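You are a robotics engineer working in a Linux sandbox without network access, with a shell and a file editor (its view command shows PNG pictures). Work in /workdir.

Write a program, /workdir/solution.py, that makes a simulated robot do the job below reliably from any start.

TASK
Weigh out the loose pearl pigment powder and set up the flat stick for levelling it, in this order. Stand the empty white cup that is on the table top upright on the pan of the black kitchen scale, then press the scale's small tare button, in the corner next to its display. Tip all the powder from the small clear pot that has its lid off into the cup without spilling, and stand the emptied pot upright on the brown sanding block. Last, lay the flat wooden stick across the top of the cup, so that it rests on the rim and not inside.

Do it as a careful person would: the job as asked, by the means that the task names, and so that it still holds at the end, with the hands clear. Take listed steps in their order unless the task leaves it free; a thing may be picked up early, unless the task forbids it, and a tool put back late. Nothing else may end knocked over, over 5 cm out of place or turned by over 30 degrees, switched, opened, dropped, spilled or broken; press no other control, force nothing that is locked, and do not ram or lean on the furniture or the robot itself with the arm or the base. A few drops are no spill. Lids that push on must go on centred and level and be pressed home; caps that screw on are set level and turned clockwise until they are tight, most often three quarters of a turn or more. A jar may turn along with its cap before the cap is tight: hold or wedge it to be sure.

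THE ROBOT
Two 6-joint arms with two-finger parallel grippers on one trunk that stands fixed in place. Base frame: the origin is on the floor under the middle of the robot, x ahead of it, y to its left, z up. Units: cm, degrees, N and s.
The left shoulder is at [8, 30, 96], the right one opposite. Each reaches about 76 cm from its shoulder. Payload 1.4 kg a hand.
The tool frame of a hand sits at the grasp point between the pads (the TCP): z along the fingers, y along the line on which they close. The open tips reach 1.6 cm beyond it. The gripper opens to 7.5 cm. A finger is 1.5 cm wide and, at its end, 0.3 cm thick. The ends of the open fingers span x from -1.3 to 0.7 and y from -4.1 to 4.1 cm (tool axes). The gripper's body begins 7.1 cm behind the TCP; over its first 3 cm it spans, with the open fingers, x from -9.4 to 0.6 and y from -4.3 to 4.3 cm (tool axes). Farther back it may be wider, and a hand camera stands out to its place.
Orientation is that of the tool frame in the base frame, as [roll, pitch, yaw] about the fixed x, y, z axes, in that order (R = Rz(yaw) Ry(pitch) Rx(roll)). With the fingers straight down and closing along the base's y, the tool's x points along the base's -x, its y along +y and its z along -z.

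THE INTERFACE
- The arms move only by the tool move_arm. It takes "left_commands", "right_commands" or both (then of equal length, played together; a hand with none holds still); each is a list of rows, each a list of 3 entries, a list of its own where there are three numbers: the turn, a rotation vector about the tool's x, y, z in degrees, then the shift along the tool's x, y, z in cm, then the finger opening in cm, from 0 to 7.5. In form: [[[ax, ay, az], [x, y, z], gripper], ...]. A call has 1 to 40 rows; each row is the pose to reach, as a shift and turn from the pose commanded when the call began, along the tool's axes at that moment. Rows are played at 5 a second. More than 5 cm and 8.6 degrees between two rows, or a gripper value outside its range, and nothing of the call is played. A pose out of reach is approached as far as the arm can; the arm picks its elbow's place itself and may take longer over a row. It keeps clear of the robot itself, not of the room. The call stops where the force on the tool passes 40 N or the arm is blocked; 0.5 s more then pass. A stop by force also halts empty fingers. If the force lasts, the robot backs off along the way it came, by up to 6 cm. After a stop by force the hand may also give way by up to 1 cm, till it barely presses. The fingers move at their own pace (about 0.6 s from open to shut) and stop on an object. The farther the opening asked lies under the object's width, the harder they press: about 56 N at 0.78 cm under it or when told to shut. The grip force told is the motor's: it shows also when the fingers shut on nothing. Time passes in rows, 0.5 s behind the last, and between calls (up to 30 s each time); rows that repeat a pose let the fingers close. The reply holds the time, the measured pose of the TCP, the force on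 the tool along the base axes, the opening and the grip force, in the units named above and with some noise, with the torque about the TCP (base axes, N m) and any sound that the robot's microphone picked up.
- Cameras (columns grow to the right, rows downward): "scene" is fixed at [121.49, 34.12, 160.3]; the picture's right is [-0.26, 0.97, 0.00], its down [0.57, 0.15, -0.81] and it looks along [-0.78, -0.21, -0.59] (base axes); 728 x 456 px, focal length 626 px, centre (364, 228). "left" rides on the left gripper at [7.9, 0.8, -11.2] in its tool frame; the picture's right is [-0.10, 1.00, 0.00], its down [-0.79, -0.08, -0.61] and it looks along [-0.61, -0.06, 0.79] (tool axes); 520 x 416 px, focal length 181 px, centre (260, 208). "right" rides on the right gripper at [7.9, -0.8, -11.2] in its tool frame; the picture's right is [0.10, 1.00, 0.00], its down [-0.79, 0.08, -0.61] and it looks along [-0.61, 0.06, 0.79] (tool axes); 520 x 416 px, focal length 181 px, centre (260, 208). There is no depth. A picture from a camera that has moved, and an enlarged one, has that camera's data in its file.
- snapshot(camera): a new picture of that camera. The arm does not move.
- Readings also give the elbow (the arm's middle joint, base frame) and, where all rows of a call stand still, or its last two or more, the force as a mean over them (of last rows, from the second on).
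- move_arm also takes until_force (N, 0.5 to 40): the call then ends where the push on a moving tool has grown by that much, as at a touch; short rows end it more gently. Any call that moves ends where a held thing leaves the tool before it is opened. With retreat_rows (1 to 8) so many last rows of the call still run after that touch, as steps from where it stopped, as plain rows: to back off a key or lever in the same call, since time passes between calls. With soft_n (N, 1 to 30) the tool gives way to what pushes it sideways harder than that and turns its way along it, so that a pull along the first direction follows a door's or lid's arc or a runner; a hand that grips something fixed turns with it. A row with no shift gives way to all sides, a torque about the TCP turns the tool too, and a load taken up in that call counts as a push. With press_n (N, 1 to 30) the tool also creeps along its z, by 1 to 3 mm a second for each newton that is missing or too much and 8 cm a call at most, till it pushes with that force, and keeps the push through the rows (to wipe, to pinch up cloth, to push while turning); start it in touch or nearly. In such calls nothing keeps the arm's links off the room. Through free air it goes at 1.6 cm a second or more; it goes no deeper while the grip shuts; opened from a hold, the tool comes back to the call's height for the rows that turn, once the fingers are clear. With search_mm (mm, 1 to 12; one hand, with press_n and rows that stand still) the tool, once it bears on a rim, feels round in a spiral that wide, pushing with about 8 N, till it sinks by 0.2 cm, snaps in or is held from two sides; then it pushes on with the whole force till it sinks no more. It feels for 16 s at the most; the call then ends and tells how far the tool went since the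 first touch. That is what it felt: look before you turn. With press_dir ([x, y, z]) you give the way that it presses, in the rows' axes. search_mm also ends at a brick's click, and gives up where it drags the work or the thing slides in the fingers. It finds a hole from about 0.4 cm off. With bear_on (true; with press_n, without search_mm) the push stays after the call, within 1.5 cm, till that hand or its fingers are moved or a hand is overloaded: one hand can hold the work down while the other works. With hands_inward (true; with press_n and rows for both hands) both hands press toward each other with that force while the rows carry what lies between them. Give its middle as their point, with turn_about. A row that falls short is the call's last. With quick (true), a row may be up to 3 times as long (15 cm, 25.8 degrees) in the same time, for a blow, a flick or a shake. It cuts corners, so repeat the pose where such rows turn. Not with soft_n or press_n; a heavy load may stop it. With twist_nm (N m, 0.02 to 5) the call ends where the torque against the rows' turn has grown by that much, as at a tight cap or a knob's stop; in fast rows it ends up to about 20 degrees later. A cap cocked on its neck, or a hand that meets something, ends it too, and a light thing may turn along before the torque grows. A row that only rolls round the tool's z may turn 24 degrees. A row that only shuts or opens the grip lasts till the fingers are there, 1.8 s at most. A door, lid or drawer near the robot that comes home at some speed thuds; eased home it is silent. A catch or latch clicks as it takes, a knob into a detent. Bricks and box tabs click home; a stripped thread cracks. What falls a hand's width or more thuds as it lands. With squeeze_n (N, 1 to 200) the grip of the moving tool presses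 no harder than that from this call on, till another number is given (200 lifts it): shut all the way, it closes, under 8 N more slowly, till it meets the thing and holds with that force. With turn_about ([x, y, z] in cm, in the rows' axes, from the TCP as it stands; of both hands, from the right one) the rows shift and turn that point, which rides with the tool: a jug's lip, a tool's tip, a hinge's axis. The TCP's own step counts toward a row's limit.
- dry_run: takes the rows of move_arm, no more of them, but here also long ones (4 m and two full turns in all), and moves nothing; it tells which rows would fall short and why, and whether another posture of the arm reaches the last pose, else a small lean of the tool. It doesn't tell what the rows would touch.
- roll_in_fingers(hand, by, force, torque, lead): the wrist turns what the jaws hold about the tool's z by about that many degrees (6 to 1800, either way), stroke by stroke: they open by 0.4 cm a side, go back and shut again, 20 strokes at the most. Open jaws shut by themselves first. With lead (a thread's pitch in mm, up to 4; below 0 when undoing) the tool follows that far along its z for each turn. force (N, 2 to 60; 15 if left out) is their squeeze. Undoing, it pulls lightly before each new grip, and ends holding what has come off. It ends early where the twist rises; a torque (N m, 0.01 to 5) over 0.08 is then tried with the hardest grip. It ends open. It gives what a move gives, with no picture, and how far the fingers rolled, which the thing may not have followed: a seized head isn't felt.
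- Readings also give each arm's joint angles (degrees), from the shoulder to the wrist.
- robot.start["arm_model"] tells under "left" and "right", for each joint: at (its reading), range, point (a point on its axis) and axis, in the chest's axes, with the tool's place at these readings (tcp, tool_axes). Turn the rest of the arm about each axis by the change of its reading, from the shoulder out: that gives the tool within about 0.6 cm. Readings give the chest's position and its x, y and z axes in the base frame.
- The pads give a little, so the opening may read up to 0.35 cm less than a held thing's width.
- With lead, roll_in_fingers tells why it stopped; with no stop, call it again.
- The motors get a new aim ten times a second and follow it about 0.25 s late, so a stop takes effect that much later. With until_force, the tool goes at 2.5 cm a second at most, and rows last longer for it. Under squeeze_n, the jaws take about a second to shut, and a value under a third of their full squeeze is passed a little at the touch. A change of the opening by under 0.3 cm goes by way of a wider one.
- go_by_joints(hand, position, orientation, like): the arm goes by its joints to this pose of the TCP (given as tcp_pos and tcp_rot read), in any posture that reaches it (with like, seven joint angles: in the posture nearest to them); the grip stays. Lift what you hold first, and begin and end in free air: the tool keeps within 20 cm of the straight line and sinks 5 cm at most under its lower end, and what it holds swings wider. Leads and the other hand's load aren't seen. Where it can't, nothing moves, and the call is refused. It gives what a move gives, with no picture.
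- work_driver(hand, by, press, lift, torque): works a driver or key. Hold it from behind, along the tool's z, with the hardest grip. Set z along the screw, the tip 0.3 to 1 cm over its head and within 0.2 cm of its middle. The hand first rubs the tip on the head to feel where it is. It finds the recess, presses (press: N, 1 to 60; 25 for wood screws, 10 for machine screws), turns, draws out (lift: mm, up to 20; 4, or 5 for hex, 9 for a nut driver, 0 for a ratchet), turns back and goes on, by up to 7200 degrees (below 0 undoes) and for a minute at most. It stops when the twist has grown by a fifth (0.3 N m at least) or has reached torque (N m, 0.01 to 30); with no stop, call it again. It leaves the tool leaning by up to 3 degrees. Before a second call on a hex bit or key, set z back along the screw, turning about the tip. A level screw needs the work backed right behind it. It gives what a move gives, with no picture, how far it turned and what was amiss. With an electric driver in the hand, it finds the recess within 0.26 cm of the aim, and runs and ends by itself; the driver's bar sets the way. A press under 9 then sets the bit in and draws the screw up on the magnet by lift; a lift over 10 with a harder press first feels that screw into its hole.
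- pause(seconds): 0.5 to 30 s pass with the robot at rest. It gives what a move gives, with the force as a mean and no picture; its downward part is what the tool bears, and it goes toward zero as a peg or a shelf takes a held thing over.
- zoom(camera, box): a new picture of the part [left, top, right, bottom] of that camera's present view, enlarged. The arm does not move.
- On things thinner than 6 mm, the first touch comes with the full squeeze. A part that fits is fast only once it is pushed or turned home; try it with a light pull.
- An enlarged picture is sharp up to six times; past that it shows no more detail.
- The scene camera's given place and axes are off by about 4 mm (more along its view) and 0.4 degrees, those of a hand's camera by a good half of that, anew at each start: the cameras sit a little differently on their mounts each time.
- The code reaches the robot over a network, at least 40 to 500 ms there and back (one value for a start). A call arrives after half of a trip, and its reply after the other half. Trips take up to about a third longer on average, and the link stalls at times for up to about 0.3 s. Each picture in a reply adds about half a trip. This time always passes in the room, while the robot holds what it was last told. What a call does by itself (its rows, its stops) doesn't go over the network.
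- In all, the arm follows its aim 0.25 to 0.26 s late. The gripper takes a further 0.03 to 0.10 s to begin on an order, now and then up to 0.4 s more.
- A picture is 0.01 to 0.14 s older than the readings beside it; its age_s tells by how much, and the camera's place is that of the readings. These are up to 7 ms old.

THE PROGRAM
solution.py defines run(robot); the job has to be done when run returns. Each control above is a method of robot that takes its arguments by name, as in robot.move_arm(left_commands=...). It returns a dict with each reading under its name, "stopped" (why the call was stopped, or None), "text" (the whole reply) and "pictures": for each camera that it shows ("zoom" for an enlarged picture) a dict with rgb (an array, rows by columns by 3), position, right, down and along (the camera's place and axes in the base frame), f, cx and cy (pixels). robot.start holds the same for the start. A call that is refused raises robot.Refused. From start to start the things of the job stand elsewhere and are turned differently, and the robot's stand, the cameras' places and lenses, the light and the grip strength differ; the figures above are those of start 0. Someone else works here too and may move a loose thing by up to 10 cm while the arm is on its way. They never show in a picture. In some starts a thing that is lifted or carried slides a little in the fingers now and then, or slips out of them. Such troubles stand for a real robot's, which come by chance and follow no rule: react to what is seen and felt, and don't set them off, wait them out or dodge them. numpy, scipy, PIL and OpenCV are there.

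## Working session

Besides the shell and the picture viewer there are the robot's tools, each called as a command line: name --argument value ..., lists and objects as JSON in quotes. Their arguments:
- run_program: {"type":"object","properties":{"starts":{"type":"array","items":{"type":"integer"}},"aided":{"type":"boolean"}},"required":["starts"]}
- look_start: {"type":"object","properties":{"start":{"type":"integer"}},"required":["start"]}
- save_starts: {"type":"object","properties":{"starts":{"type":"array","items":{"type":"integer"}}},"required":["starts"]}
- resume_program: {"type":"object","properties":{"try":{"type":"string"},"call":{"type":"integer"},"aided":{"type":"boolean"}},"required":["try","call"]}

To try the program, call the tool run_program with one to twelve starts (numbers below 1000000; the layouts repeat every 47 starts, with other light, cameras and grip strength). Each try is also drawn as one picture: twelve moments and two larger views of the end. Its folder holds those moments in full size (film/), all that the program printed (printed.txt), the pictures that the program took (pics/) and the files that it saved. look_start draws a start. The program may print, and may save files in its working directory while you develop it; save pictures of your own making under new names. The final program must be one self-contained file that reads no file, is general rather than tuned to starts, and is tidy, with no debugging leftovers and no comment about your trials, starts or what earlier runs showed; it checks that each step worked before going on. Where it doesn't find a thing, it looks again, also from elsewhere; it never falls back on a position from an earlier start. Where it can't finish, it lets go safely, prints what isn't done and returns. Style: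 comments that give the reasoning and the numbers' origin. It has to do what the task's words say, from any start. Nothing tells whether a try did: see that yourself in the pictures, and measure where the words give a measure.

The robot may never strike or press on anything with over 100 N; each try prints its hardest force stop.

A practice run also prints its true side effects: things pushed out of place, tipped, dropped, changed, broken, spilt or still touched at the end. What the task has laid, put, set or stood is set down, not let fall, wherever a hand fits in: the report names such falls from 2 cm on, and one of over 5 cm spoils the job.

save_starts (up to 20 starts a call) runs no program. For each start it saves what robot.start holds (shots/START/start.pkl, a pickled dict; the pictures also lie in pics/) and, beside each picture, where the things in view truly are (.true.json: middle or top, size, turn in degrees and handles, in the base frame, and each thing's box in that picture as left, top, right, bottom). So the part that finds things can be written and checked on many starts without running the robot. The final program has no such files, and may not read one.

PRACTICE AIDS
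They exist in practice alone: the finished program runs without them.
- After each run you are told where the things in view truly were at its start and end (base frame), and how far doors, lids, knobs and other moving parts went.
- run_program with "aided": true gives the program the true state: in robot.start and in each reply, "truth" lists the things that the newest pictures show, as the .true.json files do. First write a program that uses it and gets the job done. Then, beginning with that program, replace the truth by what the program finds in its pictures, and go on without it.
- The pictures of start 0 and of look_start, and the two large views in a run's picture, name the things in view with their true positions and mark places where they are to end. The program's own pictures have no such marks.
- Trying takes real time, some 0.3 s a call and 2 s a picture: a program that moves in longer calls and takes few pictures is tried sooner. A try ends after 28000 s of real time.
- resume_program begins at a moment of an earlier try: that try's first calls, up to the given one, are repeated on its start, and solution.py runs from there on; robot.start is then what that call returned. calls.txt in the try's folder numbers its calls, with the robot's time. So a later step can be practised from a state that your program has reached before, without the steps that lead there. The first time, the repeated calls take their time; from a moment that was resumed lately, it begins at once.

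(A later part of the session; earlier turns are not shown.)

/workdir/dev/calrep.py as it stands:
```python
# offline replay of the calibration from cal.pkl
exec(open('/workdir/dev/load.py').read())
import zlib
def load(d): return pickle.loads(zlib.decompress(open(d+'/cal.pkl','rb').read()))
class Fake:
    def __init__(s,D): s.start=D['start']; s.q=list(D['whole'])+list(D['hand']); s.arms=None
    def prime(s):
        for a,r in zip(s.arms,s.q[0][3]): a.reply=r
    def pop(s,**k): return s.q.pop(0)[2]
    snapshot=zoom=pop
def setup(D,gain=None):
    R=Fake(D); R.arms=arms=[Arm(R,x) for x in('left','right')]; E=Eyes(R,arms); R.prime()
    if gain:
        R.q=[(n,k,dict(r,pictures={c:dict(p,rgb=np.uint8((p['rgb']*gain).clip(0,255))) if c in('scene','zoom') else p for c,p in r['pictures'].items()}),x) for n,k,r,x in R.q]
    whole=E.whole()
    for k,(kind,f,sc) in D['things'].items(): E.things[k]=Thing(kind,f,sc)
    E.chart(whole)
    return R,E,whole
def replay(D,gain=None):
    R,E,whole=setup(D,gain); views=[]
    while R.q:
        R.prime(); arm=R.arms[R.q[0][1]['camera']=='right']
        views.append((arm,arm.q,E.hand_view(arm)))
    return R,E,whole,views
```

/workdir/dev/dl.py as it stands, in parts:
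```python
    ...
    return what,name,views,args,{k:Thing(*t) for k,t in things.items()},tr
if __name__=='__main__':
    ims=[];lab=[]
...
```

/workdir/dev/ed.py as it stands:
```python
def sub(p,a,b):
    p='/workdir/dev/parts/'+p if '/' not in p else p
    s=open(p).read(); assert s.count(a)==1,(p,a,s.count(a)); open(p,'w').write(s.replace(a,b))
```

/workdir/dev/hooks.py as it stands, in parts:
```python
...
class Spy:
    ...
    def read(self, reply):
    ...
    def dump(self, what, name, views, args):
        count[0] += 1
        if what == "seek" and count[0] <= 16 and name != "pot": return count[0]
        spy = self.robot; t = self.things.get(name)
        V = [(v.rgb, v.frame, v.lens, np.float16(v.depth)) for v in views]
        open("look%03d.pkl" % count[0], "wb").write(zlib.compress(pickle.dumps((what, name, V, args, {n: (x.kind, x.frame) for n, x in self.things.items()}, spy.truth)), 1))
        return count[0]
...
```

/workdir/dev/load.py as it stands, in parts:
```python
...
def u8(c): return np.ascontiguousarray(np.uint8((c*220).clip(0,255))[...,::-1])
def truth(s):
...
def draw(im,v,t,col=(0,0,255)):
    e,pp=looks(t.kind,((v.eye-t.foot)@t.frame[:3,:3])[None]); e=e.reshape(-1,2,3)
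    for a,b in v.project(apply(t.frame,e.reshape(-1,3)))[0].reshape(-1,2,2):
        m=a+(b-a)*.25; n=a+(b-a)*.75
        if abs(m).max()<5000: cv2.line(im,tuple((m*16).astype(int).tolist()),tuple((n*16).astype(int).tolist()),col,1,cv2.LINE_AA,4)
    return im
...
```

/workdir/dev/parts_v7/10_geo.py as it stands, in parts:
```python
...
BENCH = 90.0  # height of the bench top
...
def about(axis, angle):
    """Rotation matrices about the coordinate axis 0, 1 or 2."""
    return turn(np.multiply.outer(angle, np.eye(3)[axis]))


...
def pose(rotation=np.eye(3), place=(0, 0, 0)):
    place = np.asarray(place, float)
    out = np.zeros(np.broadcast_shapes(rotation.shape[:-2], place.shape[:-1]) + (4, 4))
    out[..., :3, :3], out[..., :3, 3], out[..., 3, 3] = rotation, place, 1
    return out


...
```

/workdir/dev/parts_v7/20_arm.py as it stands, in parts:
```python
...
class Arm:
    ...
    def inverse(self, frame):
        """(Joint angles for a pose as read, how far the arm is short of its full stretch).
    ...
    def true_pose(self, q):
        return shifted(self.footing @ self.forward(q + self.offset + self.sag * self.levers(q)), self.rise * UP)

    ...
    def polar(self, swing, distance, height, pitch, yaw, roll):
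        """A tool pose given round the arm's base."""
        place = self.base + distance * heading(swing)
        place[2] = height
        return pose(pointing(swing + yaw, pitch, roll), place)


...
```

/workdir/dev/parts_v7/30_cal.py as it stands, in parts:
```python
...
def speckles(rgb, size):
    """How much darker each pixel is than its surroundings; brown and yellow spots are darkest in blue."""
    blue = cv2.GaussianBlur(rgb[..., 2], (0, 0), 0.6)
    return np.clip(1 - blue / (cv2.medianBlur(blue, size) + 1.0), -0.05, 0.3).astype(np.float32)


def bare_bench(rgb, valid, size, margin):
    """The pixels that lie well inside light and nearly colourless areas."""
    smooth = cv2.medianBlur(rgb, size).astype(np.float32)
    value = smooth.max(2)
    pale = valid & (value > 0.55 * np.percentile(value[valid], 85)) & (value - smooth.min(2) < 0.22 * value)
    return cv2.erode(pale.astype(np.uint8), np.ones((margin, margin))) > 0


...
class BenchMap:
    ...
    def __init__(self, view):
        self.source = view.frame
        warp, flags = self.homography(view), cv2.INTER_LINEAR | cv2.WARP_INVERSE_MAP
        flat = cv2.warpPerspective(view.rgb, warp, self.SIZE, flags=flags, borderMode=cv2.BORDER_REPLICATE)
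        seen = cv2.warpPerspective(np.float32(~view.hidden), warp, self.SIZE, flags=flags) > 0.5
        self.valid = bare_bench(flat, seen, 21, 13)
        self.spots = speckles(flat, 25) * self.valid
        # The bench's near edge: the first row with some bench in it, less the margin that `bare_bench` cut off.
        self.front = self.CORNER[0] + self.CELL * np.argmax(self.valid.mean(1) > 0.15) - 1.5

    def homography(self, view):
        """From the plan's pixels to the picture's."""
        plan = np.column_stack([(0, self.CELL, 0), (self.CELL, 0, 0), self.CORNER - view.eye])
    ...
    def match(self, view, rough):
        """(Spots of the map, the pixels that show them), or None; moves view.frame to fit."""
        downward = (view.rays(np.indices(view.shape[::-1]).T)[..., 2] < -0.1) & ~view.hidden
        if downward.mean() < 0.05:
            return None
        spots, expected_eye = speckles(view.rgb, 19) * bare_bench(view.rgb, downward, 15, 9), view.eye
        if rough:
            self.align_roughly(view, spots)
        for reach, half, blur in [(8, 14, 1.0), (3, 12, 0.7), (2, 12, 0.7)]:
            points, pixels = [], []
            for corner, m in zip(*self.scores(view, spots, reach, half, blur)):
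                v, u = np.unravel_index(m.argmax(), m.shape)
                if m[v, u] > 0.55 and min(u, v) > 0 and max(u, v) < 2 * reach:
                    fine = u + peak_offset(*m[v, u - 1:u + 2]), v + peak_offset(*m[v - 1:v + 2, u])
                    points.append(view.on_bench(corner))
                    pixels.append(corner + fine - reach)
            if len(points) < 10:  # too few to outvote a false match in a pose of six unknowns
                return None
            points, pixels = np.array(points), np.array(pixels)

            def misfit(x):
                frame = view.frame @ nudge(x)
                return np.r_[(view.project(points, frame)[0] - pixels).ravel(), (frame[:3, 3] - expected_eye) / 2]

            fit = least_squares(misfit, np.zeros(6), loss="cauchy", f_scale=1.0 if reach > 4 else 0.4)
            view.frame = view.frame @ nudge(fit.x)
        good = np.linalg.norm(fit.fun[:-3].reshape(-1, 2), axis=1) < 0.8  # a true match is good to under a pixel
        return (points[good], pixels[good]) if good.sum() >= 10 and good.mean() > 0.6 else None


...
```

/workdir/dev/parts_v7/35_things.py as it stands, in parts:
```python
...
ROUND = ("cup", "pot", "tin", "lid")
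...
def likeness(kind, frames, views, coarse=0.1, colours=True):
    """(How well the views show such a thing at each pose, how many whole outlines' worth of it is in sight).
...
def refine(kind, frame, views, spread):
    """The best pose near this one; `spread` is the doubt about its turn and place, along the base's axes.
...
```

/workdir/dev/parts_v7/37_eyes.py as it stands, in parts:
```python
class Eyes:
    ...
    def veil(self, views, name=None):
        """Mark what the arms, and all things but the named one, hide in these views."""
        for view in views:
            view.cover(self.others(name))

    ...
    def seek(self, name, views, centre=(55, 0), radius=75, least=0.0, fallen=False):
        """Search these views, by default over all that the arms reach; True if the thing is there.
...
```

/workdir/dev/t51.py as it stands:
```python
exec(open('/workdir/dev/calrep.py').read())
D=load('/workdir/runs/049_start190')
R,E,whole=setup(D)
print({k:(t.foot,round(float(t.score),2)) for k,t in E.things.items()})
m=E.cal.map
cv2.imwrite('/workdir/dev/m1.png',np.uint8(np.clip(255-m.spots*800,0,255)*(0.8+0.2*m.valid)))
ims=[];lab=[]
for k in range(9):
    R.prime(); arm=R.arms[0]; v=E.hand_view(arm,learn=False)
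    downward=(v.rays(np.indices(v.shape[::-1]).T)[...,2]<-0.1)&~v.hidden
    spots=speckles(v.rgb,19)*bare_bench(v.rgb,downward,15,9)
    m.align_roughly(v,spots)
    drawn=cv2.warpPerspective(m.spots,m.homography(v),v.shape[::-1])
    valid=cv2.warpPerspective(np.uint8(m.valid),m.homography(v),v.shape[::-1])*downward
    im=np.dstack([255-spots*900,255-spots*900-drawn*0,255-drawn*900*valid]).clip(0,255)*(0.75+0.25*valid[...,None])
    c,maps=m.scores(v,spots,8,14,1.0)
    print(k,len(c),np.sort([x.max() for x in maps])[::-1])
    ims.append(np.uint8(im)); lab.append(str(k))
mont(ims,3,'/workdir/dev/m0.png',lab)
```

View /workdir/dev/m0.png

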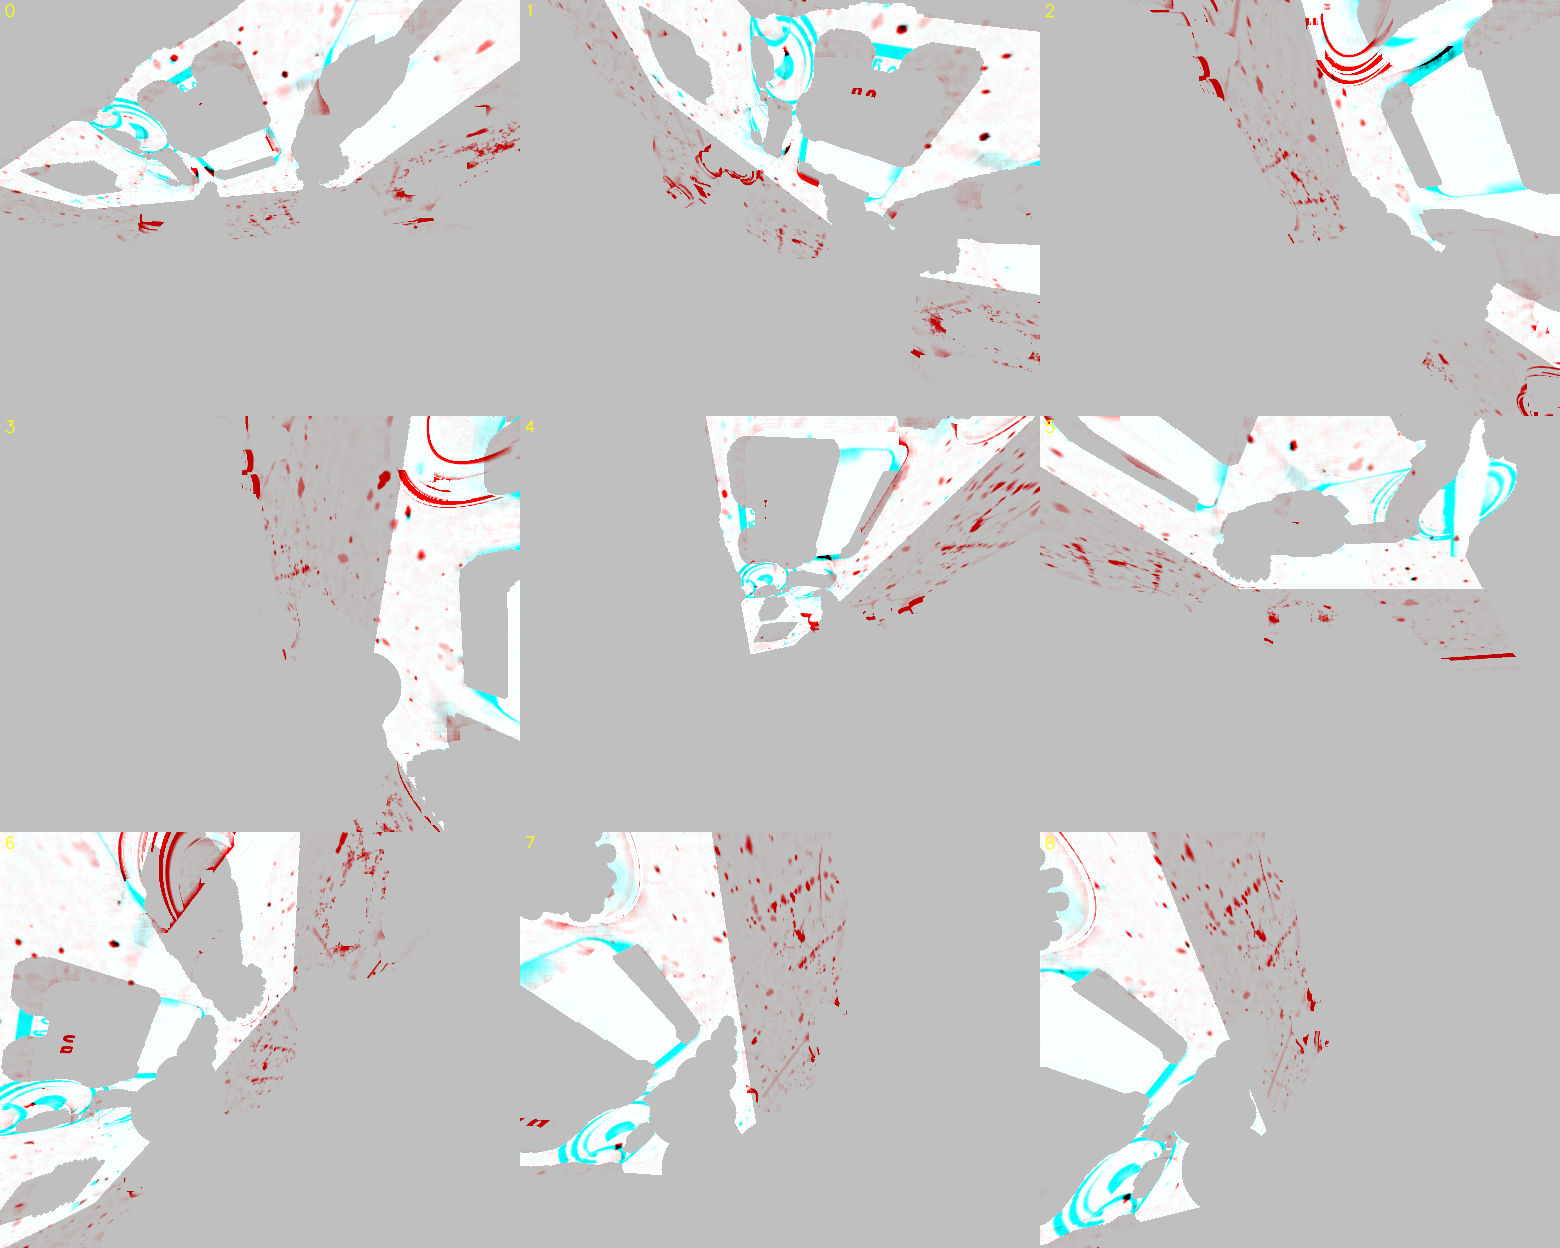

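View /workdir/dev/m1.png

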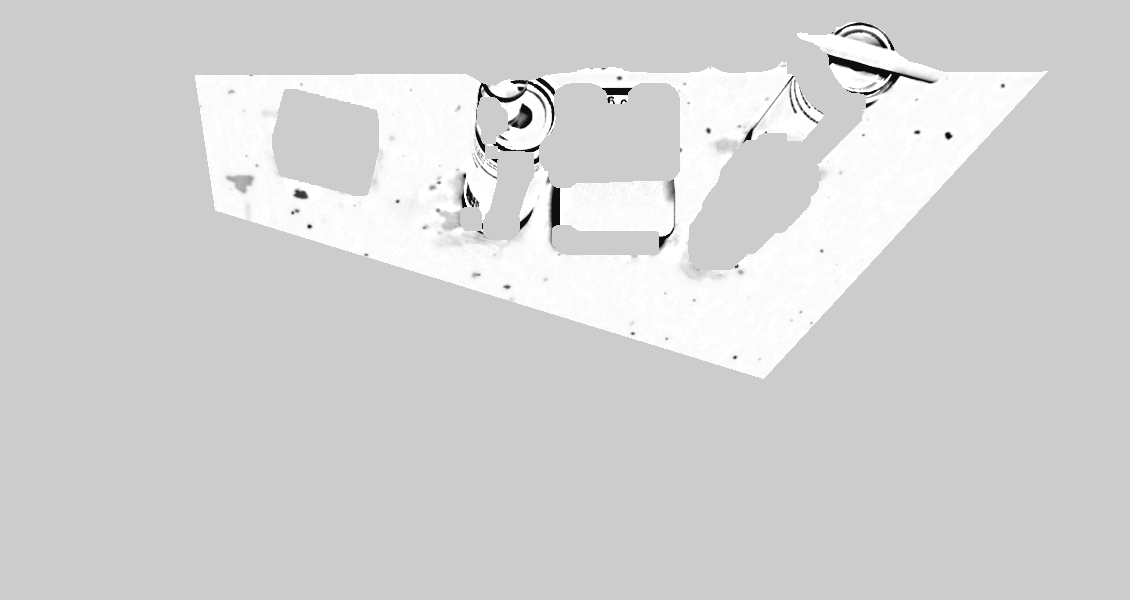

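```bash
cd /workdir && cat dev/parts/35_things.py; cat > dev/t52.py <<'E'
exec(open('/workdir/dev/calrep.py').read())
D=load('/workdir/runs/049_start190'); D['things']={}
R,E,whole=setup(D)
print('front',E.cal.map.front, 'white',whole.white, whole.eye)
def note(*a): print(*a)
for name in "tin 1", "tin 2", "cup", "scale", "stick", "block", "lid", "pot": E.seek(name,[whole])
T=truth(190%47)
E.things.clear(); E.veil([whole])
im=u8(whole.colour)
for k,(f,y) in T.items():
    kind=k[:3] if k.startswith('tin') else k
    t=refine(kind,pose(about(2,y),f),[whole],[0,0,0 if kind in ROUND else 1.5,.5,.5,0])
    print(k,f,t.foot,t.score,likeness(kind,t.frame[None],[whole]),likeness(kind,t.frame[None],[whole],colours=False))
    draw(im,whole,t)
cv2.imwrite('/workdir/dev/m0.png',im)
E
python3 dev/t52.py
```

```text
# ------------------------------------------------------------------------------------------------------ things

# Half length, half width and height. A thing's own frame sits in the middle of its foot, x along its length.
# The two paint tins carry the pot and the stick; the lid is the pot's and is only to be avoided.
SIZES = {"cup": (4.4, 4.4, 9.5), "pot": (2.8, 2.8, 4.4), "tin": (5.4, 5.4, 11.8), "lid": (2.75, 2.75, 1.1),
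         "block": (5.5, 3.1, 3.0), "stick": (10.0, 1.25, 0.2), "scale": (11.0, 8.5, 1.8)}
ROUND = ("cup", "pot", "tin", "lid")
TAPER = {"cup": 0.155}  # cm of radius per cm of height
LYING = 95  # tilt of a fallen pot: its neck is narrower than its foot, so the mouth dips
PAN, BUTTON, DISPLAY = (1.8, 0, 1.8), (-8.6, -5.5, 2.1), (-8.5, 0, 1.8)  # in the scale's frame
RESTS_ON = {"cup": ("scale",), "pot": ("tin", "block", "scale"), "stick": ("tin", "cup", "scale", "block")}

# Scores of `likeness`. A thing in plain sight gets 0.3 to 0.5, and wrong places get 0 or less. The clear pot
# shows little but its black ring and the glossy scale mirrors the lamps, so less is asked of these two.
ENOUGH = {"cup": 0.22, "pot": 0.03, "tin": 0.2, "lid": 0.25, "block": 0.18, "stick": 0.22, "scale": 0.17}
SURE = 0.2  # asked of any thing at an unexpected place, when only one camera has seen it there
RAISED = 0.12  # one camera cannot tell "on a tin" from "on the bench behind it"; this favours the former


class Thing:
    def __init__(self, kind, frame, score=1.0):
        self.kind, self.frame, self.score = kind, frame, score
        self.size = SIZES[kind]

    def at(self, point):
        return apply(self.frame, [point])[0]

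    @property
    def foot(self):
        return self.frame[:3, 3]

    @property
    def top(self):
        return self.at(self.size[2] * UP)

    @property
    def yaw(self):
        return bearing(self.frame[:3, 0])

    @property
    def lies(self):
        return self.frame[2, 2] < 0.5

    def turned_like(self, other):
        """The same thing with its axes, as far as its symmetry allows, along those of another."""
        by = bearing(other.frame[:3, 0] @ self.frame[:3, :3])
        by = by if self.kind in ROUND else 180 * round(by / 180)
        return Thing(self.kind, self.frame @ pose(about(2, by)), self.score)

    def shift_from(self, other):
        """How far its ends lie from another's."""
        return max(np.linalg.norm(self.at((x, 0, 0)) - other.at((x, 0, 0))) for x in (-self.size[0], self.size[0]))

    def distance(self, points):
        """From these points to its surface; below 0 inside."""
        local = (points - self.foot) @ self.frame[:3, :3]
        length, width, height = self.size
        if self.kind in ROUND:
            taper = TAPER.get(self.kind, 0) * np.clip(height - local[..., 2], 0, height)
            side = np.hypot(local[..., 0], local[..., 1]) - length + taper
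        else:
            x, y = abs(local[..., 0]) - length, abs(local[..., 1]) - width
            side = np.hypot(x.clip(0), y.clip(0)) + np.maximum(x, y).clip(max=0)
        rise = abs(local[..., 2] - height / 2) - height / 2
        return np.hypot(side.clip(0), rise.clip(0)) + np.maximum(side, rise).clip(max=0)

    def solid(self, step=1.0):
        """Points all through the thing, about `step` apart, in its own frame."""
        length, width, height = self.size
        spans = (-length, length), (-width, width), (0, height)
        points = grid(*[np.linspace(a, b, int((b - a) / step) + 2) for a, b in spans])
        return points[self.distance(apply(self.frame, points)) < 0.2 * step]


def strokes(points):
    """The pieces (..., n, 2, 3) of a line through the points."""
    return np.stack([points[..., :-1, :], points[..., 1:, :]], -2)


def rounded(length, width, corner, z, n, centre=(0, 0)):
    """A rectangle with round corners, as n strokes of one length."""
    outward = heading(np.arange(2.5, 360, 5))
    points = corner * outward + np.sign(outward) * (length - corner, width - corner, 0) + (*centre, z)
    points = np.vstack([points, points[:1]])
    way = np.r_[0, np.linalg.norm(np.diff(points, axis=0), axis=1).cumsum()]
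    return strokes(np.transpose([np.interp(np.linspace(0, way[-1], n + 1), way, c) for c in points.T]))


def looks(kind, eyes):
    """What a thing shows to cameras at these places of its frame: its edges, and (colour, share, points).

    A share over 0 asks for that colour at the points, one under 0 for its absence. The figures are the radii
    and heights of the things' rims, steps and markings, and the numbers of strokes to draw them with.
    """
    length, width, height = SIZES[kind]
    taper = TAPER.get(kind, 0)
    facing, away, above = bearing(eyes)[:, None], np.hypot(eyes[:, :1], eyes[:, 1:2]), eyes[:, 2:]

    def wall(radius, z, across, whole=False):
        """Points of a round wall; `across` runs from -1 to 1 between its two outlines, or all round."""
        half = np.degrees(np.arccos(np.clip((radius + taper * (above - z)) / away, -0.9, 0.9)))
        angle = facing + across * np.where(whole, 180, half)
        return np.asarray(radius)[..., None] * heading(angle) + np.asarray(z)[..., None] * UP

    def ring(radius, z, n, whole=False):
        return strokes(wall(radius, z, np.linspace(-1, 1, n + 1), whole))

    def end(radius, z, n):
        """The outline of a round end: its far half if the end faces the camera, else its near half."""
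        far = (above - z) * (z - height / 2) > 0
        return strokes(radius * heading(facing + 180 * far + np.linspace(-80, 80, n + 1)) + z * UP)

    def sides(low, high, n):
        radius, z = np.linspace(low, high, n + 1).T
        return np.concatenate([strokes(wall(radius, z, side)) for side in (-1, 1)], 1)

    def circle(radius, z, n):
        return rounded(radius, radius, radius, z, n)[:, 0]

    def border(by, z, n):
        return rounded(length + by, width + by, width / 2, z, n)[:, 0]

    if kind == "cup":  # white, with a rolled rim and a step in its wall
        across, z = grid(np.linspace(-0.7, 0.7, 5), [2, 4, 6, 8.5]).T
        edges = [ring(4.28, 9.42, 36, above > 9.42), ring(3.8, 6.15, 10), ring(2.85, 0.1, 8),
                 sides((2.9, 0.4), (3.65, 5.8), 5), sides((3.85, 6.4), (4.15, 9.1), 3)]
        paints = [("pale", 0.4, wall(2.8 + taper * z, z, across)),
                  ("pale", 0.3, wall(3.6, 9.0, np.linspace(-1, 1, 16), above > 9.0))]
    elif kind == "pot":  # clear, with a black ring below its neck whose far half shows from 13 degrees above
        whole = above > 3.22 + 0.23 * away
        edges = [ring(2.65, 3.22, 28, whole), end(2.45, 4.4, 12), end(2.6, 0.12, 12),
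                 sides((2.78, 0.7), (2.78, 2.4), 3)]
        band = wall(2.65, 3.22, np.linspace(-1, 1, 30), whole)
        paints = [("dark", 0.4, band), ("line", 0.4, band)]
    elif kind == "tin":  # with a yellow band round the top of its label
        edges = [ring(5.3, height, 28, above > height), ring(5.35, 0.2, 14), sides((5.3, 1), (5.3, 11), 7)]
        paints = [("warm", 0.5, wall(5.3, 10.5, np.linspace(-0.8, 0.8, 12))),
                  ("warm", -0.5, wall(5.3, 5, np.linspace(-0.8, 0.8, 6)))]
    elif kind == "lid":
        edges = [ring(2.7, height, 20, True), ring(2.75, 0, 10)]
        paints = [("dark", 0.5, circle(1.8, height, 8)), ("dark", -0.5, circle(4, 0.5, 12))]
    elif kind == "block":  # its top, and the lower edges of the sides that face the camera
        top = rounded(length, width, 0.3, height, 36)
        outward = np.cross(top[:, 1] - top[:, 0], UP)
        near = (eyes @ outward.T > (top[:, 0] * outward).sum(1))[..., None, None]
        edges = [np.broadcast_to(top, (len(eyes),) + top.shape), top - near * (height - 0.15) * UP]
        paints = [("warm", 0.7, grid(np.linspace(-4.8, 4.8, 5), [-2.4, 0, 2.4], [height])),
                  ("warm", -0.7, border(3.0, 1.5, 16))]
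    elif kind == "stick":
        edges = [rounded(length, width, width, 0.1, 60)]
        paints = [("warm", 0.7, grid(np.linspace(-9.2, 9.2, 9), [-0.6, 0.6], [0.1])),
                  ("warm", -0.4, border(0.9, 0.1, 20))]
    else:  # the scale's black top, its pale display and its button
        edges = [rounded(length, width, 2.0, height, 48), rounded(1.22, 3.02, 0.01, height, 24, DISPLAY[:2]),
                 rounded(0.85, 0.85, 0.85, 2.05, 10, BUTTON[:2])]
        paints = [("dark", 0.6, grid(np.linspace(-10, 10, 5), np.linspace(-7.5, 7.5, 4), [height])),
                  ("dark", -0.6, border(2.5, 0.9, 20)), ("pale", 0.2, DISPLAY + grid([0], [-2.4, 2.4], [0]))]
    return np.concatenate(edges, -3), paints


def likeness(kind, frames, views, coarse=0.1, colours=True):
    """(How well the views show such a thing at each pose, how many whole outlines' worth of it is in sight).

    The score is the mean agreement of its strokes with the pictures' edges, less the shares of the colours
    that are wrong. `coarse` is the misfit, in cm, that still counts as agreement.
    """
    sums, counts = 0, 0
    for view in views:
        eyes = ((view.eye - frames[:, :3, 3])[:, None] @ frames[:, :3, :3])[:, 0]
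        distance = np.linalg.norm(eyes, axis=1)
        per_cm = view.lens[0, 0] / np.median(distance)
        edges, paints = looks(kind, eyes)
        ends = apply(frames, edges.reshape(edges.shape[:-3] + (-1, 3)))
        pixels, seen = view.sees((ends[:, 0::2] + ends[:, 1::2]) / 2)
        along = view.project(ends)[0] @ (1, 1j)
        along = (along[:, 1::2] - along[:, 0::2]) ** 2
        blur = 2 ** int(np.clip(round(np.log2(coarse * per_cm)), 0, 3))
        field = cv2.remap(view.edges(blur), pixels, None, cv2.INTER_LINEAR)
        terms = [((field[..., 0] * along.real + field[..., 1] * along.imag) / (abs(along) + 1e-9), seen)]
        for name, share, points in paints if colours else []:
            pixels, seen = view.sees(apply(frames, points))
            paint = cv2.remap(view.paint(name, per_cm), pixels, None, cv2.INTER_LINEAR)
            terms.append((share * (paint - (share > 0)), seen))
        # A flat top tells nothing from under 9 degrees above it, and counts in full from 17 degrees on. The
        # pot's ring, 0.3 cm wide, melts away in a hand's picture as it shrinks from 2 pixels to 1.5.
        weight = 1.0 if kind in ROUND else np.clip((eyes[:, 2] - SIZES[kind][2]) / distance / 0.15 - 1, 0, 1)
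        if kind == "pot" and view.arm:
            weight = np.clip(2 * (0.3 * view.lens[0, 0] / distance - 1.5), 0, 1)
        sums = sums + weight * np.array([(value * seen).mean(1) for value, seen in terms])
        counts = counts + weight * np.array([seen.mean(1) for _, seen in terms])
    # A scrap of outline fits anywhere, so the score fades where less than half of one is in sight.
    score = (sums / np.maximum(counts, 0.05)).sum(0) * np.minimum(1, counts[0] / 0.5)
    return score - 0.3 * np.clip(1 - counts[0] / 0.25, 0, 1), counts[0]


def refine(kind, frame, views, spread):
    """The best pose near this one; `spread` is the doubt about its turn and place, along the base's axes.

    Each round scatters poses about the best eighth of the round before, and looks more sharply as they close in.
    """
    random, mean, sigma = np.random.default_rng(0), np.zeros(6), np.ones(6)
    spread = np.array(spread, float)
    reach = spread * np.r_[[np.radians(max(SIZES[kind]))] * 3, 1, 1, 1]

    def moved(by):
        return pose(turn(by[..., :3]) @ frame[:3, :3], frame[:3, 3] + by[..., 3:])

    for _ in range(9):
        samples = (mean + sigma * random.normal(size=(40 * np.count_nonzero(spread), 6))) * (spread > 0)
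        scores = likeness(kind, moved(samples * spread), views, 0.5 * (sigma * reach).max())[0]
        best = samples[np.argsort(0.003 * (samples ** 2).sum(1) - scores)[:len(samples) // 8]]
        mean, sigma = best.mean(0), 0.25 * sigma + 0.75 * best.std(0)
    return Thing(kind, moved(mean * spread), likeness(kind, moved(mean * spread)[None], views)[0][0])


def free_places(kind, feet, others, lying):
    """Of these places on the bench, those with room for such a thing, raised to what it would rest on."""
    for other in sorted(others, key=lambda thing: thing.top[2]):
        outside = other.distance(feet * (1, 1, 0) + (other.top[2] - 0.05) * UP)
        if other.kind in RESTS_ON.get(kind, ()) and not (lying and other.kind == "tin"):
            feet[outside < 0, 2] = other.top[2]
        if other.kind != "stick" and kind not in RESTS_ON.get(other.kind, ()):
            apart = (feet[:, 2] >= other.top[2]) | (feet[:, 2] + SIZES[kind][2] < other.foot[2])
            feet = feet[apart | (outside > SIZES[kind][1] - 1)]
    return feet


def search(kind, centre, radius, views, others, front, lying=False):
    """The likeliest pose of a thing within `radius` of a place; None if there is no room for it."""
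    # Steps of place and turn that move an outline by less than the width of its finest part, and the turns to
    # try: up to a right angle either way, as the scale's display faces the robot and the rest are symmetric.
    step, turn_step, span = {"scale": (1.2, 8, 88), "block": (1.0, 15, 90), "stick": (0.7, 4, 90),
                             "pot": (0.42, 15, 180) if lying else (0.3, 0, 0)}.get(kind, (0.5, 0, 0))
    feet = grid(*[np.arange(-radius, radius + step, step)] * 2, [0])
    feet = feet[np.linalg.norm(feet, axis=1) <= radius] + (*centre[:2], BENCH)
    feet = free_places(kind, feet[(feet[:, 0] > front) & (feet[:, 0] < FAR)], others, lying)
    if kind == "stick":  # it has many turns to try, so leave out the places that do not look like wood
        sights = [(view.paint("warm", 1), *view.sees(feet[None])) for view in views]
        warm = [seen & (cv2.remap(paint, pixels, None, cv2.INTER_LINEAR) > 0.1) for paint, pixels, seen in sights]
        feet = feet[(np.any(warm, 0) | ~np.any([seen for _, _, seen in sights], 0) & (radius < 20))[0]]
    if not len(feet):
        return None
    stances = pose(about(2, np.arange(-span, span + 1, turn_step or 1)))
    if lying:
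        stances = stances @ pose(about(1, LYING), (-SIZES[kind][2] / 2, 0, SIZES[kind][0]))
    batches = np.array_split(feet, len(feet) * len(stances) // 1500 + 1)
    scores = np.concatenate([likeness(kind, shifted(stances, part[:, None]).reshape(-1, 4, 4), views, 0.35 * step)[0]
                             for part in batches]).reshape(len(feet), -1)
    frames, favour = shifted(stances[scores.argmax(1)], feet), RAISED * (feet[:, 2] > BENCH + 8)
    scores, found = scores.max(1) + favour, []
    for _ in range(6):  # the best of the coarse scores need not be the best of the sharp ones
        k = scores.argmax()
        found.append((refine(kind, frames[k], views, [0, 0, turn_step / 2, step / 2, step / 2, 0]), favour[k]))
        apart = (feet - feet[k]) @ frames[k, :3, :3] / (SIZES[kind][0] / SIZES[kind][1], 1, 1)
        scores[np.linalg.norm(apart, axis=1) < 3 * step] = -np.inf
    return max(found, key=lambda pair: pair[0].score + pair[1])[0]


def search_held(kind, expected, tool, views):
    """The likeliest pose of a held thing, which may have slid along the pads and swivelled between them."""
    # The cup and the stick are pinched at one end and can hang askew; the pot is held across its middle.
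    turn_step, spread = {"cup": (4, [3, 3, 0, 0.4, 0.4, 0.4]), "pot": (7.5, [1.5, 1.5, 0, 0.2, 0.2, 0.2]),
                         "stick": (2, [1, 1, 2, 0.5, 0.5, 0.1])}[kind]
    near = refine(kind, expected, views, spread)
    along = np.arange(-3.5, 3.6, 0.5)  # any farther, and it would be out of the pads
    slides = grid(along, [0], along, np.arange(-32, 33, turn_step))
    frames = tool @ pose(about(1, slides[:, 3]), slides[:, :3]) @ np.linalg.inv(tool) @ expected
    between = Thing(kind, np.eye(4)).distance(apply(np.linalg.inv(frames) @ tool, [(0, 0, 0)])[:, 0]) < 1.0
    scores, shown = likeness(kind, frames, views, 0.3)
    scores = scores * np.sqrt(shown) - 0.02 * np.linalg.norm(slides[:, :3], axis=1) - 0.003 * abs(slides[:, 3])
    best = np.argsort(np.where(between, -scores, np.inf))[:3]
    far = max((refine(kind, frames[k], views, spread) for k in best), key=lambda thing: thing.score)
    # A slide must fit clearly better; all the more for the pot, whose ring the black fingers can mimic.
    return far if far.score > near.score + (0.25 if kind == "pot" else 0.08) else near
front 33.85 white [255.02 255.02 255.04] [115.   -25.62 155.1 ]
seek tin 1 [(array([48.05, 31.52, 90.  ]), 0.18, np.False_)]
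seek tin 2 [(array([48.05, 31.52, 90.  ]), 0.18, np.False_)]
seek cup [(array([61.27, 22.37, 90.  ]), 0.36, np.False_)]
seek scale [(array([51.02,  6.55, 90.  ]), 0.13, np.False_)]
seek stick [(array([34.  ,  9.14, 90.  ]), 0.11, np.False_)]
seek block [(array([ 48.11, -35.76,  90.  ]), 0.28, np.False_)]
seek lid [(array([80.88, 34.06, 90.  ]), 0.06, np.False_)]
seek pot [(array([53.2 , 29.49, 90.  ]), 0.03, np.False_)]
cup [61.  22.5 90. ] [61.28 22.37 90.  ] 0.35992092306381246 (array([0.36]), array([1.])) (array([0.36]), array([1.]))
pot [ 54.5 -13.1 101.8] [ 54.74 -13.01 101.8 ] 0.15915724111355212 (array([0.16]), array([1.])) (array([0.55]), array([1.]))
block [ 47.5 -36.   90. ] [ 48.12 -35.76  90.  ] 0.27688797387098985 (array([0.28]), array([1.])) (array([0.36]), array([1.]))
stick [ 48.   31.5 101.8] [ 47.91  31.33 101.8 ] -0.10287567697055511 (array([-0.1]), array([1.])) (array([0.48]), array([1.]))
scale [51.   6.5 90. ] [51.02  6.55 90.  ] 0.12896496032656962 (array([0.13]), array([1.])) (array([0.44]), array([1.]))
tinL [48.  31.5 90. ] [48.05 31.52 90.  ] 0.18255095837033847 (array([0.18]), array([1.])) (array([0.35]), array([1.]))
tinR [ 55.  -10.5  90. ] [ 55.37 -10.43  90.  ] 0.1193601008429917 (array([0.12]), array([1.])) (array([0.42]), array([1.]))
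lid [ 42.  -10.5  90. ] [ 42.78 -10.58  90.  ] -0.07110927761665717 (array([-0.07]), array([1.])) (array([0.18]), array([1.]))
```

```bash
cd /workdir && cat > dev/t53.py <<'E'
# calibration quality on real and artificially burnt scene pictures
exec(open('/workdir/dev/calrep.py').read())
import os
from multiprocessing import Pool
cv2.setNumThreads(1)
def probes(arm):
    return np.array([arm.inverse(arm.polar(sw,d,BENCH+12,p,0,0))[0] for sw in(-30*arm.out,0) for d in(42,58) for p in(40,90)])
def one(a):
    d,level,lose=a; D=load(d)
    gain=None
    if level:
        b=D['whole'][0][2]['pictures']['scene']['rgb'][228:,:,2]; w=np.percentile(b,75)
        gain=level*255/w
    if lose: D['things']={k:v for k,v in D['things'].items() if k in('cup','block')}
    t=time.process_time()
    R,E,whole,views=replay(D,gain)
    if hasattr(E,'rematch'): E.rematch([v for _,_,v in views])
    # tool places as the scene camera's frame sees them, to take out the common part
    S=np.linalg.inv(E.cal.map.source@E.cal.scene)
    P=[(S@arm.true_pose(probes(arm)))[:,:3,3] for arm in R.arms]
    return P,[[len(r['pixels']) for r in E.cal.records if r['arm'] is arm] for arm in R.arms],time.process_time()-t
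if __name__=='__main__':
    ds=sorted(glob.glob('/workdir/runs/049_*'))+sorted(glob.glob('/workdir/runs/05[0-9]_*/cal.pkl'))
    ds=[d.replace('/cal.pkl','') for d in ds]
    jobs=[(d,l,l>0) for d in ds for l in (0,1.1,1.2)]
    with Pool(os.cpu_count()) as p: res=p.map(one,jobs,1)
    ref='/workdir/dev/calref.pkl'
    REF=pickle.load(open(ref,'rb')) if os.path.exists(ref) else {}
    for (d,l,_),(P,n,t) in zip(jobs,res):
        if l==0 and d not in REF and min(map(len,n))>5: REF[d]=P
        e=[np.linalg.norm(a-b,axis=1).max().round(2) for a,b in zip(P,REF[d])] if d in REF else ''
        print(d[-8:],l,np.array(e),*[str(x).replace(',','') for x in n],'%.0fs'%t)
    pickle.dump(REF,open(ref,'wb'))
E
nproc; export OMP_NUM_THREADS=1 OPENBLAS_NUM_THREADS=1; time python3 dev/t53.py
```

```text
2
start157 0 [0. 0.] [43 42 24 22 66 35 30 20] [21 21 31 21 47 21 18 32 33] 5s
start157 1.1 [0.05 0.1 ] [39 32 19 11 51 19 17 14] [15 14 19 14 40 13 12 27 22] 5s
start157 1.2 [0.48 0.28] [27 19 34 13 11] [10 10 22 10] 4s
start165 0 [0. 0.] [39 42 48 52 20 72 57 41 38] [52 49 50 53 42 46 57 36 41] 6s
start165 1.1 [0.16 0.18] [33 24 42 27 54 31 18 16] [36 35 44 35 22 26 40 25 23] 5s
start165 1.2 [0.2  0.19] [19 16 25 19 32 24] [21 22 23 23 10 20 28 17 15] 5s
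start167 0 [0. 0.] [28 42 25 22 37 33 32 51 39] [41 42 32 37 50 15 21 38 32] 6s
start167 1.1 [0.09 0.17] [20 34 22 20 28 28 27 47 39] [28 39 30 33 46 33 25] 5s
start167 1.2 [0.14 0.23] [16 21 17 21 24 20 14 40 32] [27 32 29 30 37 30 23] 5s
start169 0 [0. 0.] [30 33 22 22 21 32 20 32 26] [34 26 13 15 39 24 35 30] 5s
start169 1.1 [0.31 0.24] [16 25 18 17 16 26 11 25 22] [20 18 10 10 25 17 20 18] 5s
start169 1.2 [0.45 0.44] [16 10 12] [12 10 14 10 12 11] 4s
start179 0 [0. 0.] [25 26 26 28 12 24 26 24 19] [37 34 17 20 43 18 21 18] 5s
start179 1.1 [0.45 0.26] [15 14 18 10 17] [23 17 12 26 14] 4s
start179 1.2 [0.51 0.44] [10 11] [15 13 19] 3s
start190 0  [] [13 14 12] 3s
start190 1.1  [] [] 2s
start190 1.2  [] [] 2s
_start60 0 [0. 0.] [35 52 32 39 40 31 25 40 40] [32 28 29 29 67 14 31 31] 5s
_start60 1.1 [0.06 0.07] [21 27 20 23 22 18 19 23 20] [17 15 22 16 34 15] 5s
_start60 1.2 [0.14 0.25] [12 14 14 12] [12 11 13 13] 3s
_start79 0 [0. 0.] [58 88 44 45 64 48 82 67 58] [38 42 47 56 72 12 29 63 45] 6s
_start79 1.1 [0.11 0.11] [56 75 42 39 56 35 63 66 62] [34 42 46 53 66 10 27 45 38] 6s
_start79 1.2 [0.08 0.16] [32 47 22 20 39 27 44 40 36] [18 26 31 38 37 15 31 21] 6s
real	1m0.210s
user	1m54.891s
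sys	0m0.798s
```

```bash
cd /workdir && cp -r dev/parts dev/parts_v8 && python3 - <<'E'
import sys
sys.path.insert(0,'dev')
from ed import sub
sub('30_cal.py','''        self.valid = bare_bench(flat, seen, 21, 13)
        self.spots = speckles(flat, 25) * self.valid
''','''        self.valid = bare_bench(flat, seen, 21, 13)
        self.spots = speckles(flat, 25) * self.valid
        # Marks that are over 4.5 cm long are no spots but the edges of pale things that were not recognised.
        _, marks, boxes, _ = cv2.connectedComponentsWithStats(np.uint8(self.spots > 0.08))
        edges = (boxes[:, 2:4].max(1) > 4.5 / self.CELL)[marks] & (marks > 0)
        self.spots[cv2.dilate(np.uint8(edges), np.ones((21, 21))) > 0] = 0
''')
E
export OMP_NUM_THREADS=1 OPENBLAS_NUM_THREADS=1; python3 dev/t53.py; python3 dev/t51.py >/dev/null
```

```text
start157 0 [0.02 0.02] [44 42 24 22 66 35 28 21] [21 21 31 20 47 22 19 31 33] 5s
start157 1.1 [0.1  0.12] [42 28 19 51 19 18] [19 13 19 14 40 15 12 28 22] 5s
start157 1.2 [0.36 0.14] [28 19 34 15] [12 13 12 22 10 10 17 13] 4s
start165 0 [0.04 0.03] [35 41 45 51 18 70 53 37 35] [53 49 50 53 45 46 56 36 39] 6s
start165 1.1 [0.06 0.11] [35 25 42 29 54 34 20 18] [37 34 41 35 21 27 41 22 26] 6s
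start165 1.2 [0.16 0.11] [25 20 30 20 34 25] [22 24 24 24 13 20 25 17 16] 5s
start167 0 [0.05 0.06] [27 40 24 21 35 33 30 47 38] [42 37 33 37 49 12 17 38 32] 6s
start167 1.1 [0.12 0.08] [21 35 20 18 30 30 27 47 37] [32 36 29 33 47 11 34 24] 5s
start167 1.2 [0.16 0.25] [17 24 19 18 26 24 14 40 31] [28 31 27 30 41 30 23] 5s
start169 0 [0.07 0.12] [30 29 20 20 15 30 18 28 24] [33 25 19 39 22 34 28] 5s
start169 1.1 [0.25 0.18] [19 29 18 16 15 24 11 24 22] [22 19 11 14 27 16 20 19] 5s
start169 1.2 [0.17 0.29] [12 12 16 14 13] [14 12 13 12 11] 4s
start179 0 [0.02 0.06] [25 26 26 28 12 24 26 19 19] [34 30 17 20 42 19 22 21] 5s
start179 1.1 [0.34 0.38] [10 13 18 12 16 13] [24 18 10 27] 3s
start179 1.2 [0.74 0.78] [10] [15 13 19] 3s
start190 0  [10] [11 12 18 13] 3s
start190 1.1  [] [] 2s
start190 1.2  [] [] 2s
_start60 0 [0.02 0.02] [34 54 29 36 37 28 24 40 40] [32 27 27 26 68 14 34 31] 5s
_start60 1.1 [0.05 0.08] [22 28 20 23 21 19 20 24 20] [17 15 18 15 34 14] 5s
_start60 1.2 [0.25 0.33] [12 14 14 12 11 11] [12 11 12 14] 4s
_start79 0 [0.05 0.06] [55 86 38 46 54 42 76 59 46] [33 36 42 51 67 12 27 57 38] 6s
_start79 1.1 [0.09 0.09] [53 72 39 39 51 31 68 61 57] [33 41 41 45 66 11 26 43 33] 6s
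_start79 1.2 [0.08 0.15] [33 52 26 20 38 26 46 34 37] [20 26 31 36 37 18 32 19] 6s
```

View /workdir/dev/m1.png

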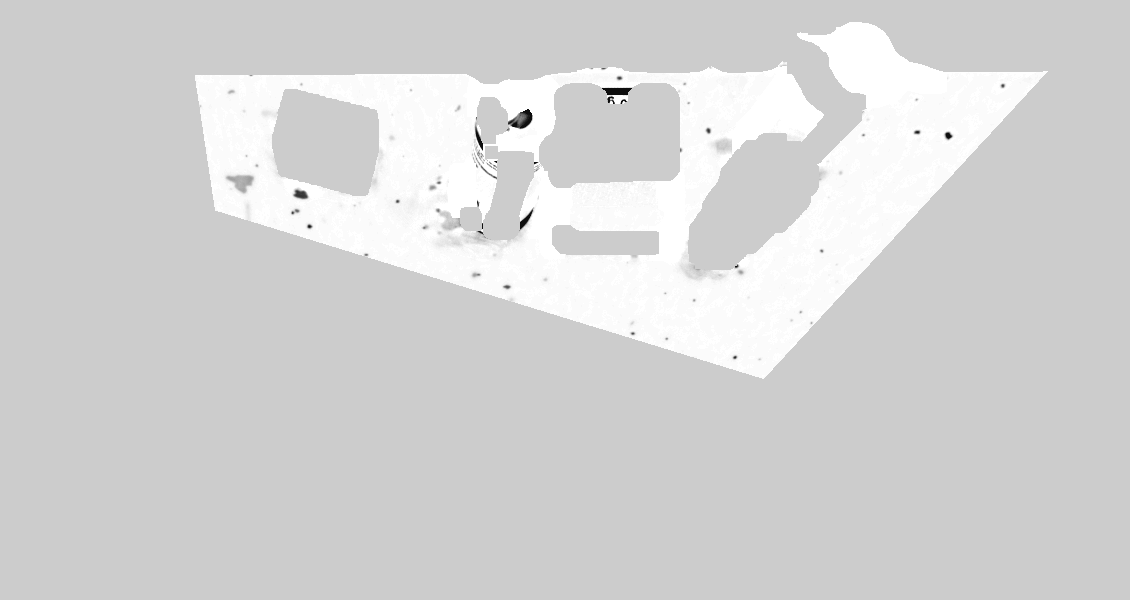

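```bash
cd /workdir && python3 - <<'E'
import sys
sys.path.insert(0,'dev')
from ed import sub
sub('30_cal.py','if len(points) < 10:','if len(points) < 6:')
sub('30_cal.py','good.sum() >= 10 and','good.sum() >= 6 and')
E
export OMP_NUM_THREADS=1 OPENBLAS_NUM_THREADS=1; python3 dev/t53.py; sed -i 's/\[(8, 14, 1.0), (3, 12, 0.7), (2, 12, 0.7)\]/[(8, 10, 1.0), (3, 8, 0.7), (2, 8, 0.7)]/' dev/parts/30_cal.py; python3 dev/t53.py
```

```text
start157 0 [0.02 0.02] [44 42 24 22 66 35 28 21] [21 21 31 20 47 22 19 31 33] 6s
start157 1.1 [0.96 0.32] [42 28 6 8 11 17] [19 13 19 13 40 12 12 29 22] 5s
start157 1.2 [0.1  0.08] [28 19 34 15 9 9] [12 13 12 10 23 13 10 16 14] 5s
start165 0 [0.04 0.03] [35 41 45 51 18 70 53 37 35] [53 49 50 53 45 46 56 36 39] 6s
start165 1.1 [0.16 0.21] [35 25 42 29 9 54 34 20 18] [37 34 41 37 20 26 41 22 25] 6s
start165 1.2 [0.1  0.11] [25 20 30 20 34 25 9 8] [22 24 24 22 13 20 27 17 16] 5s
start167 0 [0.05 0.06] [27 40 24 21 35 33 30 47 38] [42 37 33 37 49 12 17 38 32] 6s
start167 1.1 [0.11 0.06] [21 35 20 18 30 30 27 47 37] [32 36 29 33 47 11 10 34 24] 5s
start167 1.2 [0.1  0.14] [17 24 19 18 26 24 14 40 31] [28 31 27 30 41 8 30 23] 5s
start169 0 [0.08 0.04] [30 29 20 20 15 30 18 28 24] [33 25 10 18 39 22 34 29] 6s
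start169 1.1 [0.25 0.18] [19 29 18 16 15 24 11 24 22] [22 19 11 14 27 16 20 19] 5s
start169 1.2 [0.19 0.16] [12 12 16 8 14 11] [14 12 8 10 14 11 13 11] 5s
start179 0 [0.04 0.11] [25 26 26 28 12 24 26 19 19] [34 30 17 20 42 9 20 22 18] 6s
start179 1.1 [0.35 0.25] [10 13 8 18 10 13 18 13] [24 18 10 9 27 10 10 15] 5s
start179 1.2 [0.19 0.31] [8 8 9 10 6] [15 13 7 19] 4s
start190 0 [0. 0.] [10 8 7 9 6 6 6] [11 12 7 18 14 7] 4s
start190 1.1 [0.88 0.2 ] [6] [6 7 7] 3s
start190 1.2 [2.31 0.98] [] [] 2s
_start60 0 [0.05 0.06] [34 54 29 36 37 28 24 40 40] [32 27 27 26 68 6 15 34 31] 6s
_start60 1.1 [0.06 0.05] [22 28 20 23 21 19 20 24 20] [17 15 18 15 34 9 14 8] 5s
_start60 1.2 [0.18 0.16] [12 14 9 15 11 11 7 11 9] [12 11 12 8 14 6 9] 5s
_start79 0 [0.05 0.06] [55 86 38 46 54 42 76 59 46] [33 36 42 51 67 12 27 57 38] 6s
_start79 1.1 [0.09 0.09] [53 72 39 39 51 31 68 61 57] [33 41 41 45 66 11 26 43 33] 6s
_start79 1.2 [0.08 0.15] [33 52 26 20 38 26 46 34 37] [20 26 31 36 37 18 32 19] 5s
start157 0 [0.05 0.05] [44 40 23 23 67 40 28 23] [27 21 34 20 49 22 20 31 32] 6s
start157 1.1 [0.19 0.09] [42 23 54 23 18 16] [24 15 21 12 37 12 16 28 24] 5s
start157 1.2 [0.16 0.09] [27 16 35 17 10 10] [13 14 12 11 22 11 14 17 16] 5s
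start165 0 [0.09 0.08] [39 47 46 53 20 70 53 38 38] [60 56 50 50 50 41 57 34 39] 7s
start165 1.1 [0.11 0.19] [34 29 47 31 11 51 37 22 21] [38 37 38 33 25 29 46 24 24] 6s
start165 1.2 [0.14 0.05] [22 25 33 20 33 26 11 11] [29 24 23 24 15 24 30 16 18] 5s
start167 0 [0.11 0.11] [28 37 24 25 36 35 32 49 41] [41 38 33 41 55 15 19 40 35] 6s
start167 1.1 [0.06 0.13] [24 37 26 22 32 30 28 45 38] [32 38 33 38 48 12 36 29] 5s
start167 1.2 [0.08 0.15] [18 29 20 20 30 24 18 41 34] [28 34 28 35 43 10 32 28] 5s
start169 0 [0.07 0.07] [28 33 21 20 15 29 20 30 28] [33 29 10 23 38 24 33 29] 5s
start169 1.1 [0.17 0.17] [18 27 17 19 12 23 15 23 19] [21 19 9 13 28 16 23 14] 5s
start169 1.2 [0.31 0.18] [11 16 7 15 8 18 14] [13 13 8 9 15 11 13 8] 4s
start179 0 [0.16 0.14] [27 29 27 28 12 34 27 21 19] [37 31 20 23 41 8 19 20 22] 5s
start179 1.1 [0.44 0.43] [12 20 8 18 8 15 15 16 13] [27 20 11 11 27 13 11 12] 4s
start179 1.2 [0.37 0.29] [11 7 6 12 10 11 6] [19 13 7 18 11 8] 4s
start190 0 [0.25 0.19] [10 10 8 8 9 7 6] [13 13 9 17 13 9] 4s
start190 1.1 [0.94 0.34] [6] [8 9 7] 2s
start190 1.2 [2.31 0.98] [] [6] 2s
_start60 0 [0.08 0.12] [36 57 34 40 34 31 29 41 38] [34 32 30 29 70 6 18 37 35] 5s
_start60 1.1 [0.1  0.11] [24 30 21 24 23 21 17 23 20] [20 17 20 15 37 14 16 11] 5s
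_start60 1.2 [0.11 0.11] [12 17 11 14 13 12 9 16 13] [13 13 12 8 18 9 11 7] 4s
_start79 0 [0.05 0.08] [59 82 36 45 55 38 74 59 51] [34 40 42 56 67 12 26 54 39] 5s
_start79 1.1 [0.13 0.1 ] [57 77 38 48 54 35 67 64 59] [34 47 43 48 67 17 30 48 37] 5s
_start79 1.2 [0.05 0.08] [37 53 27 22 39 24 45 40 38] [20 28 31 35 38 8 17 36 20] 5s
```

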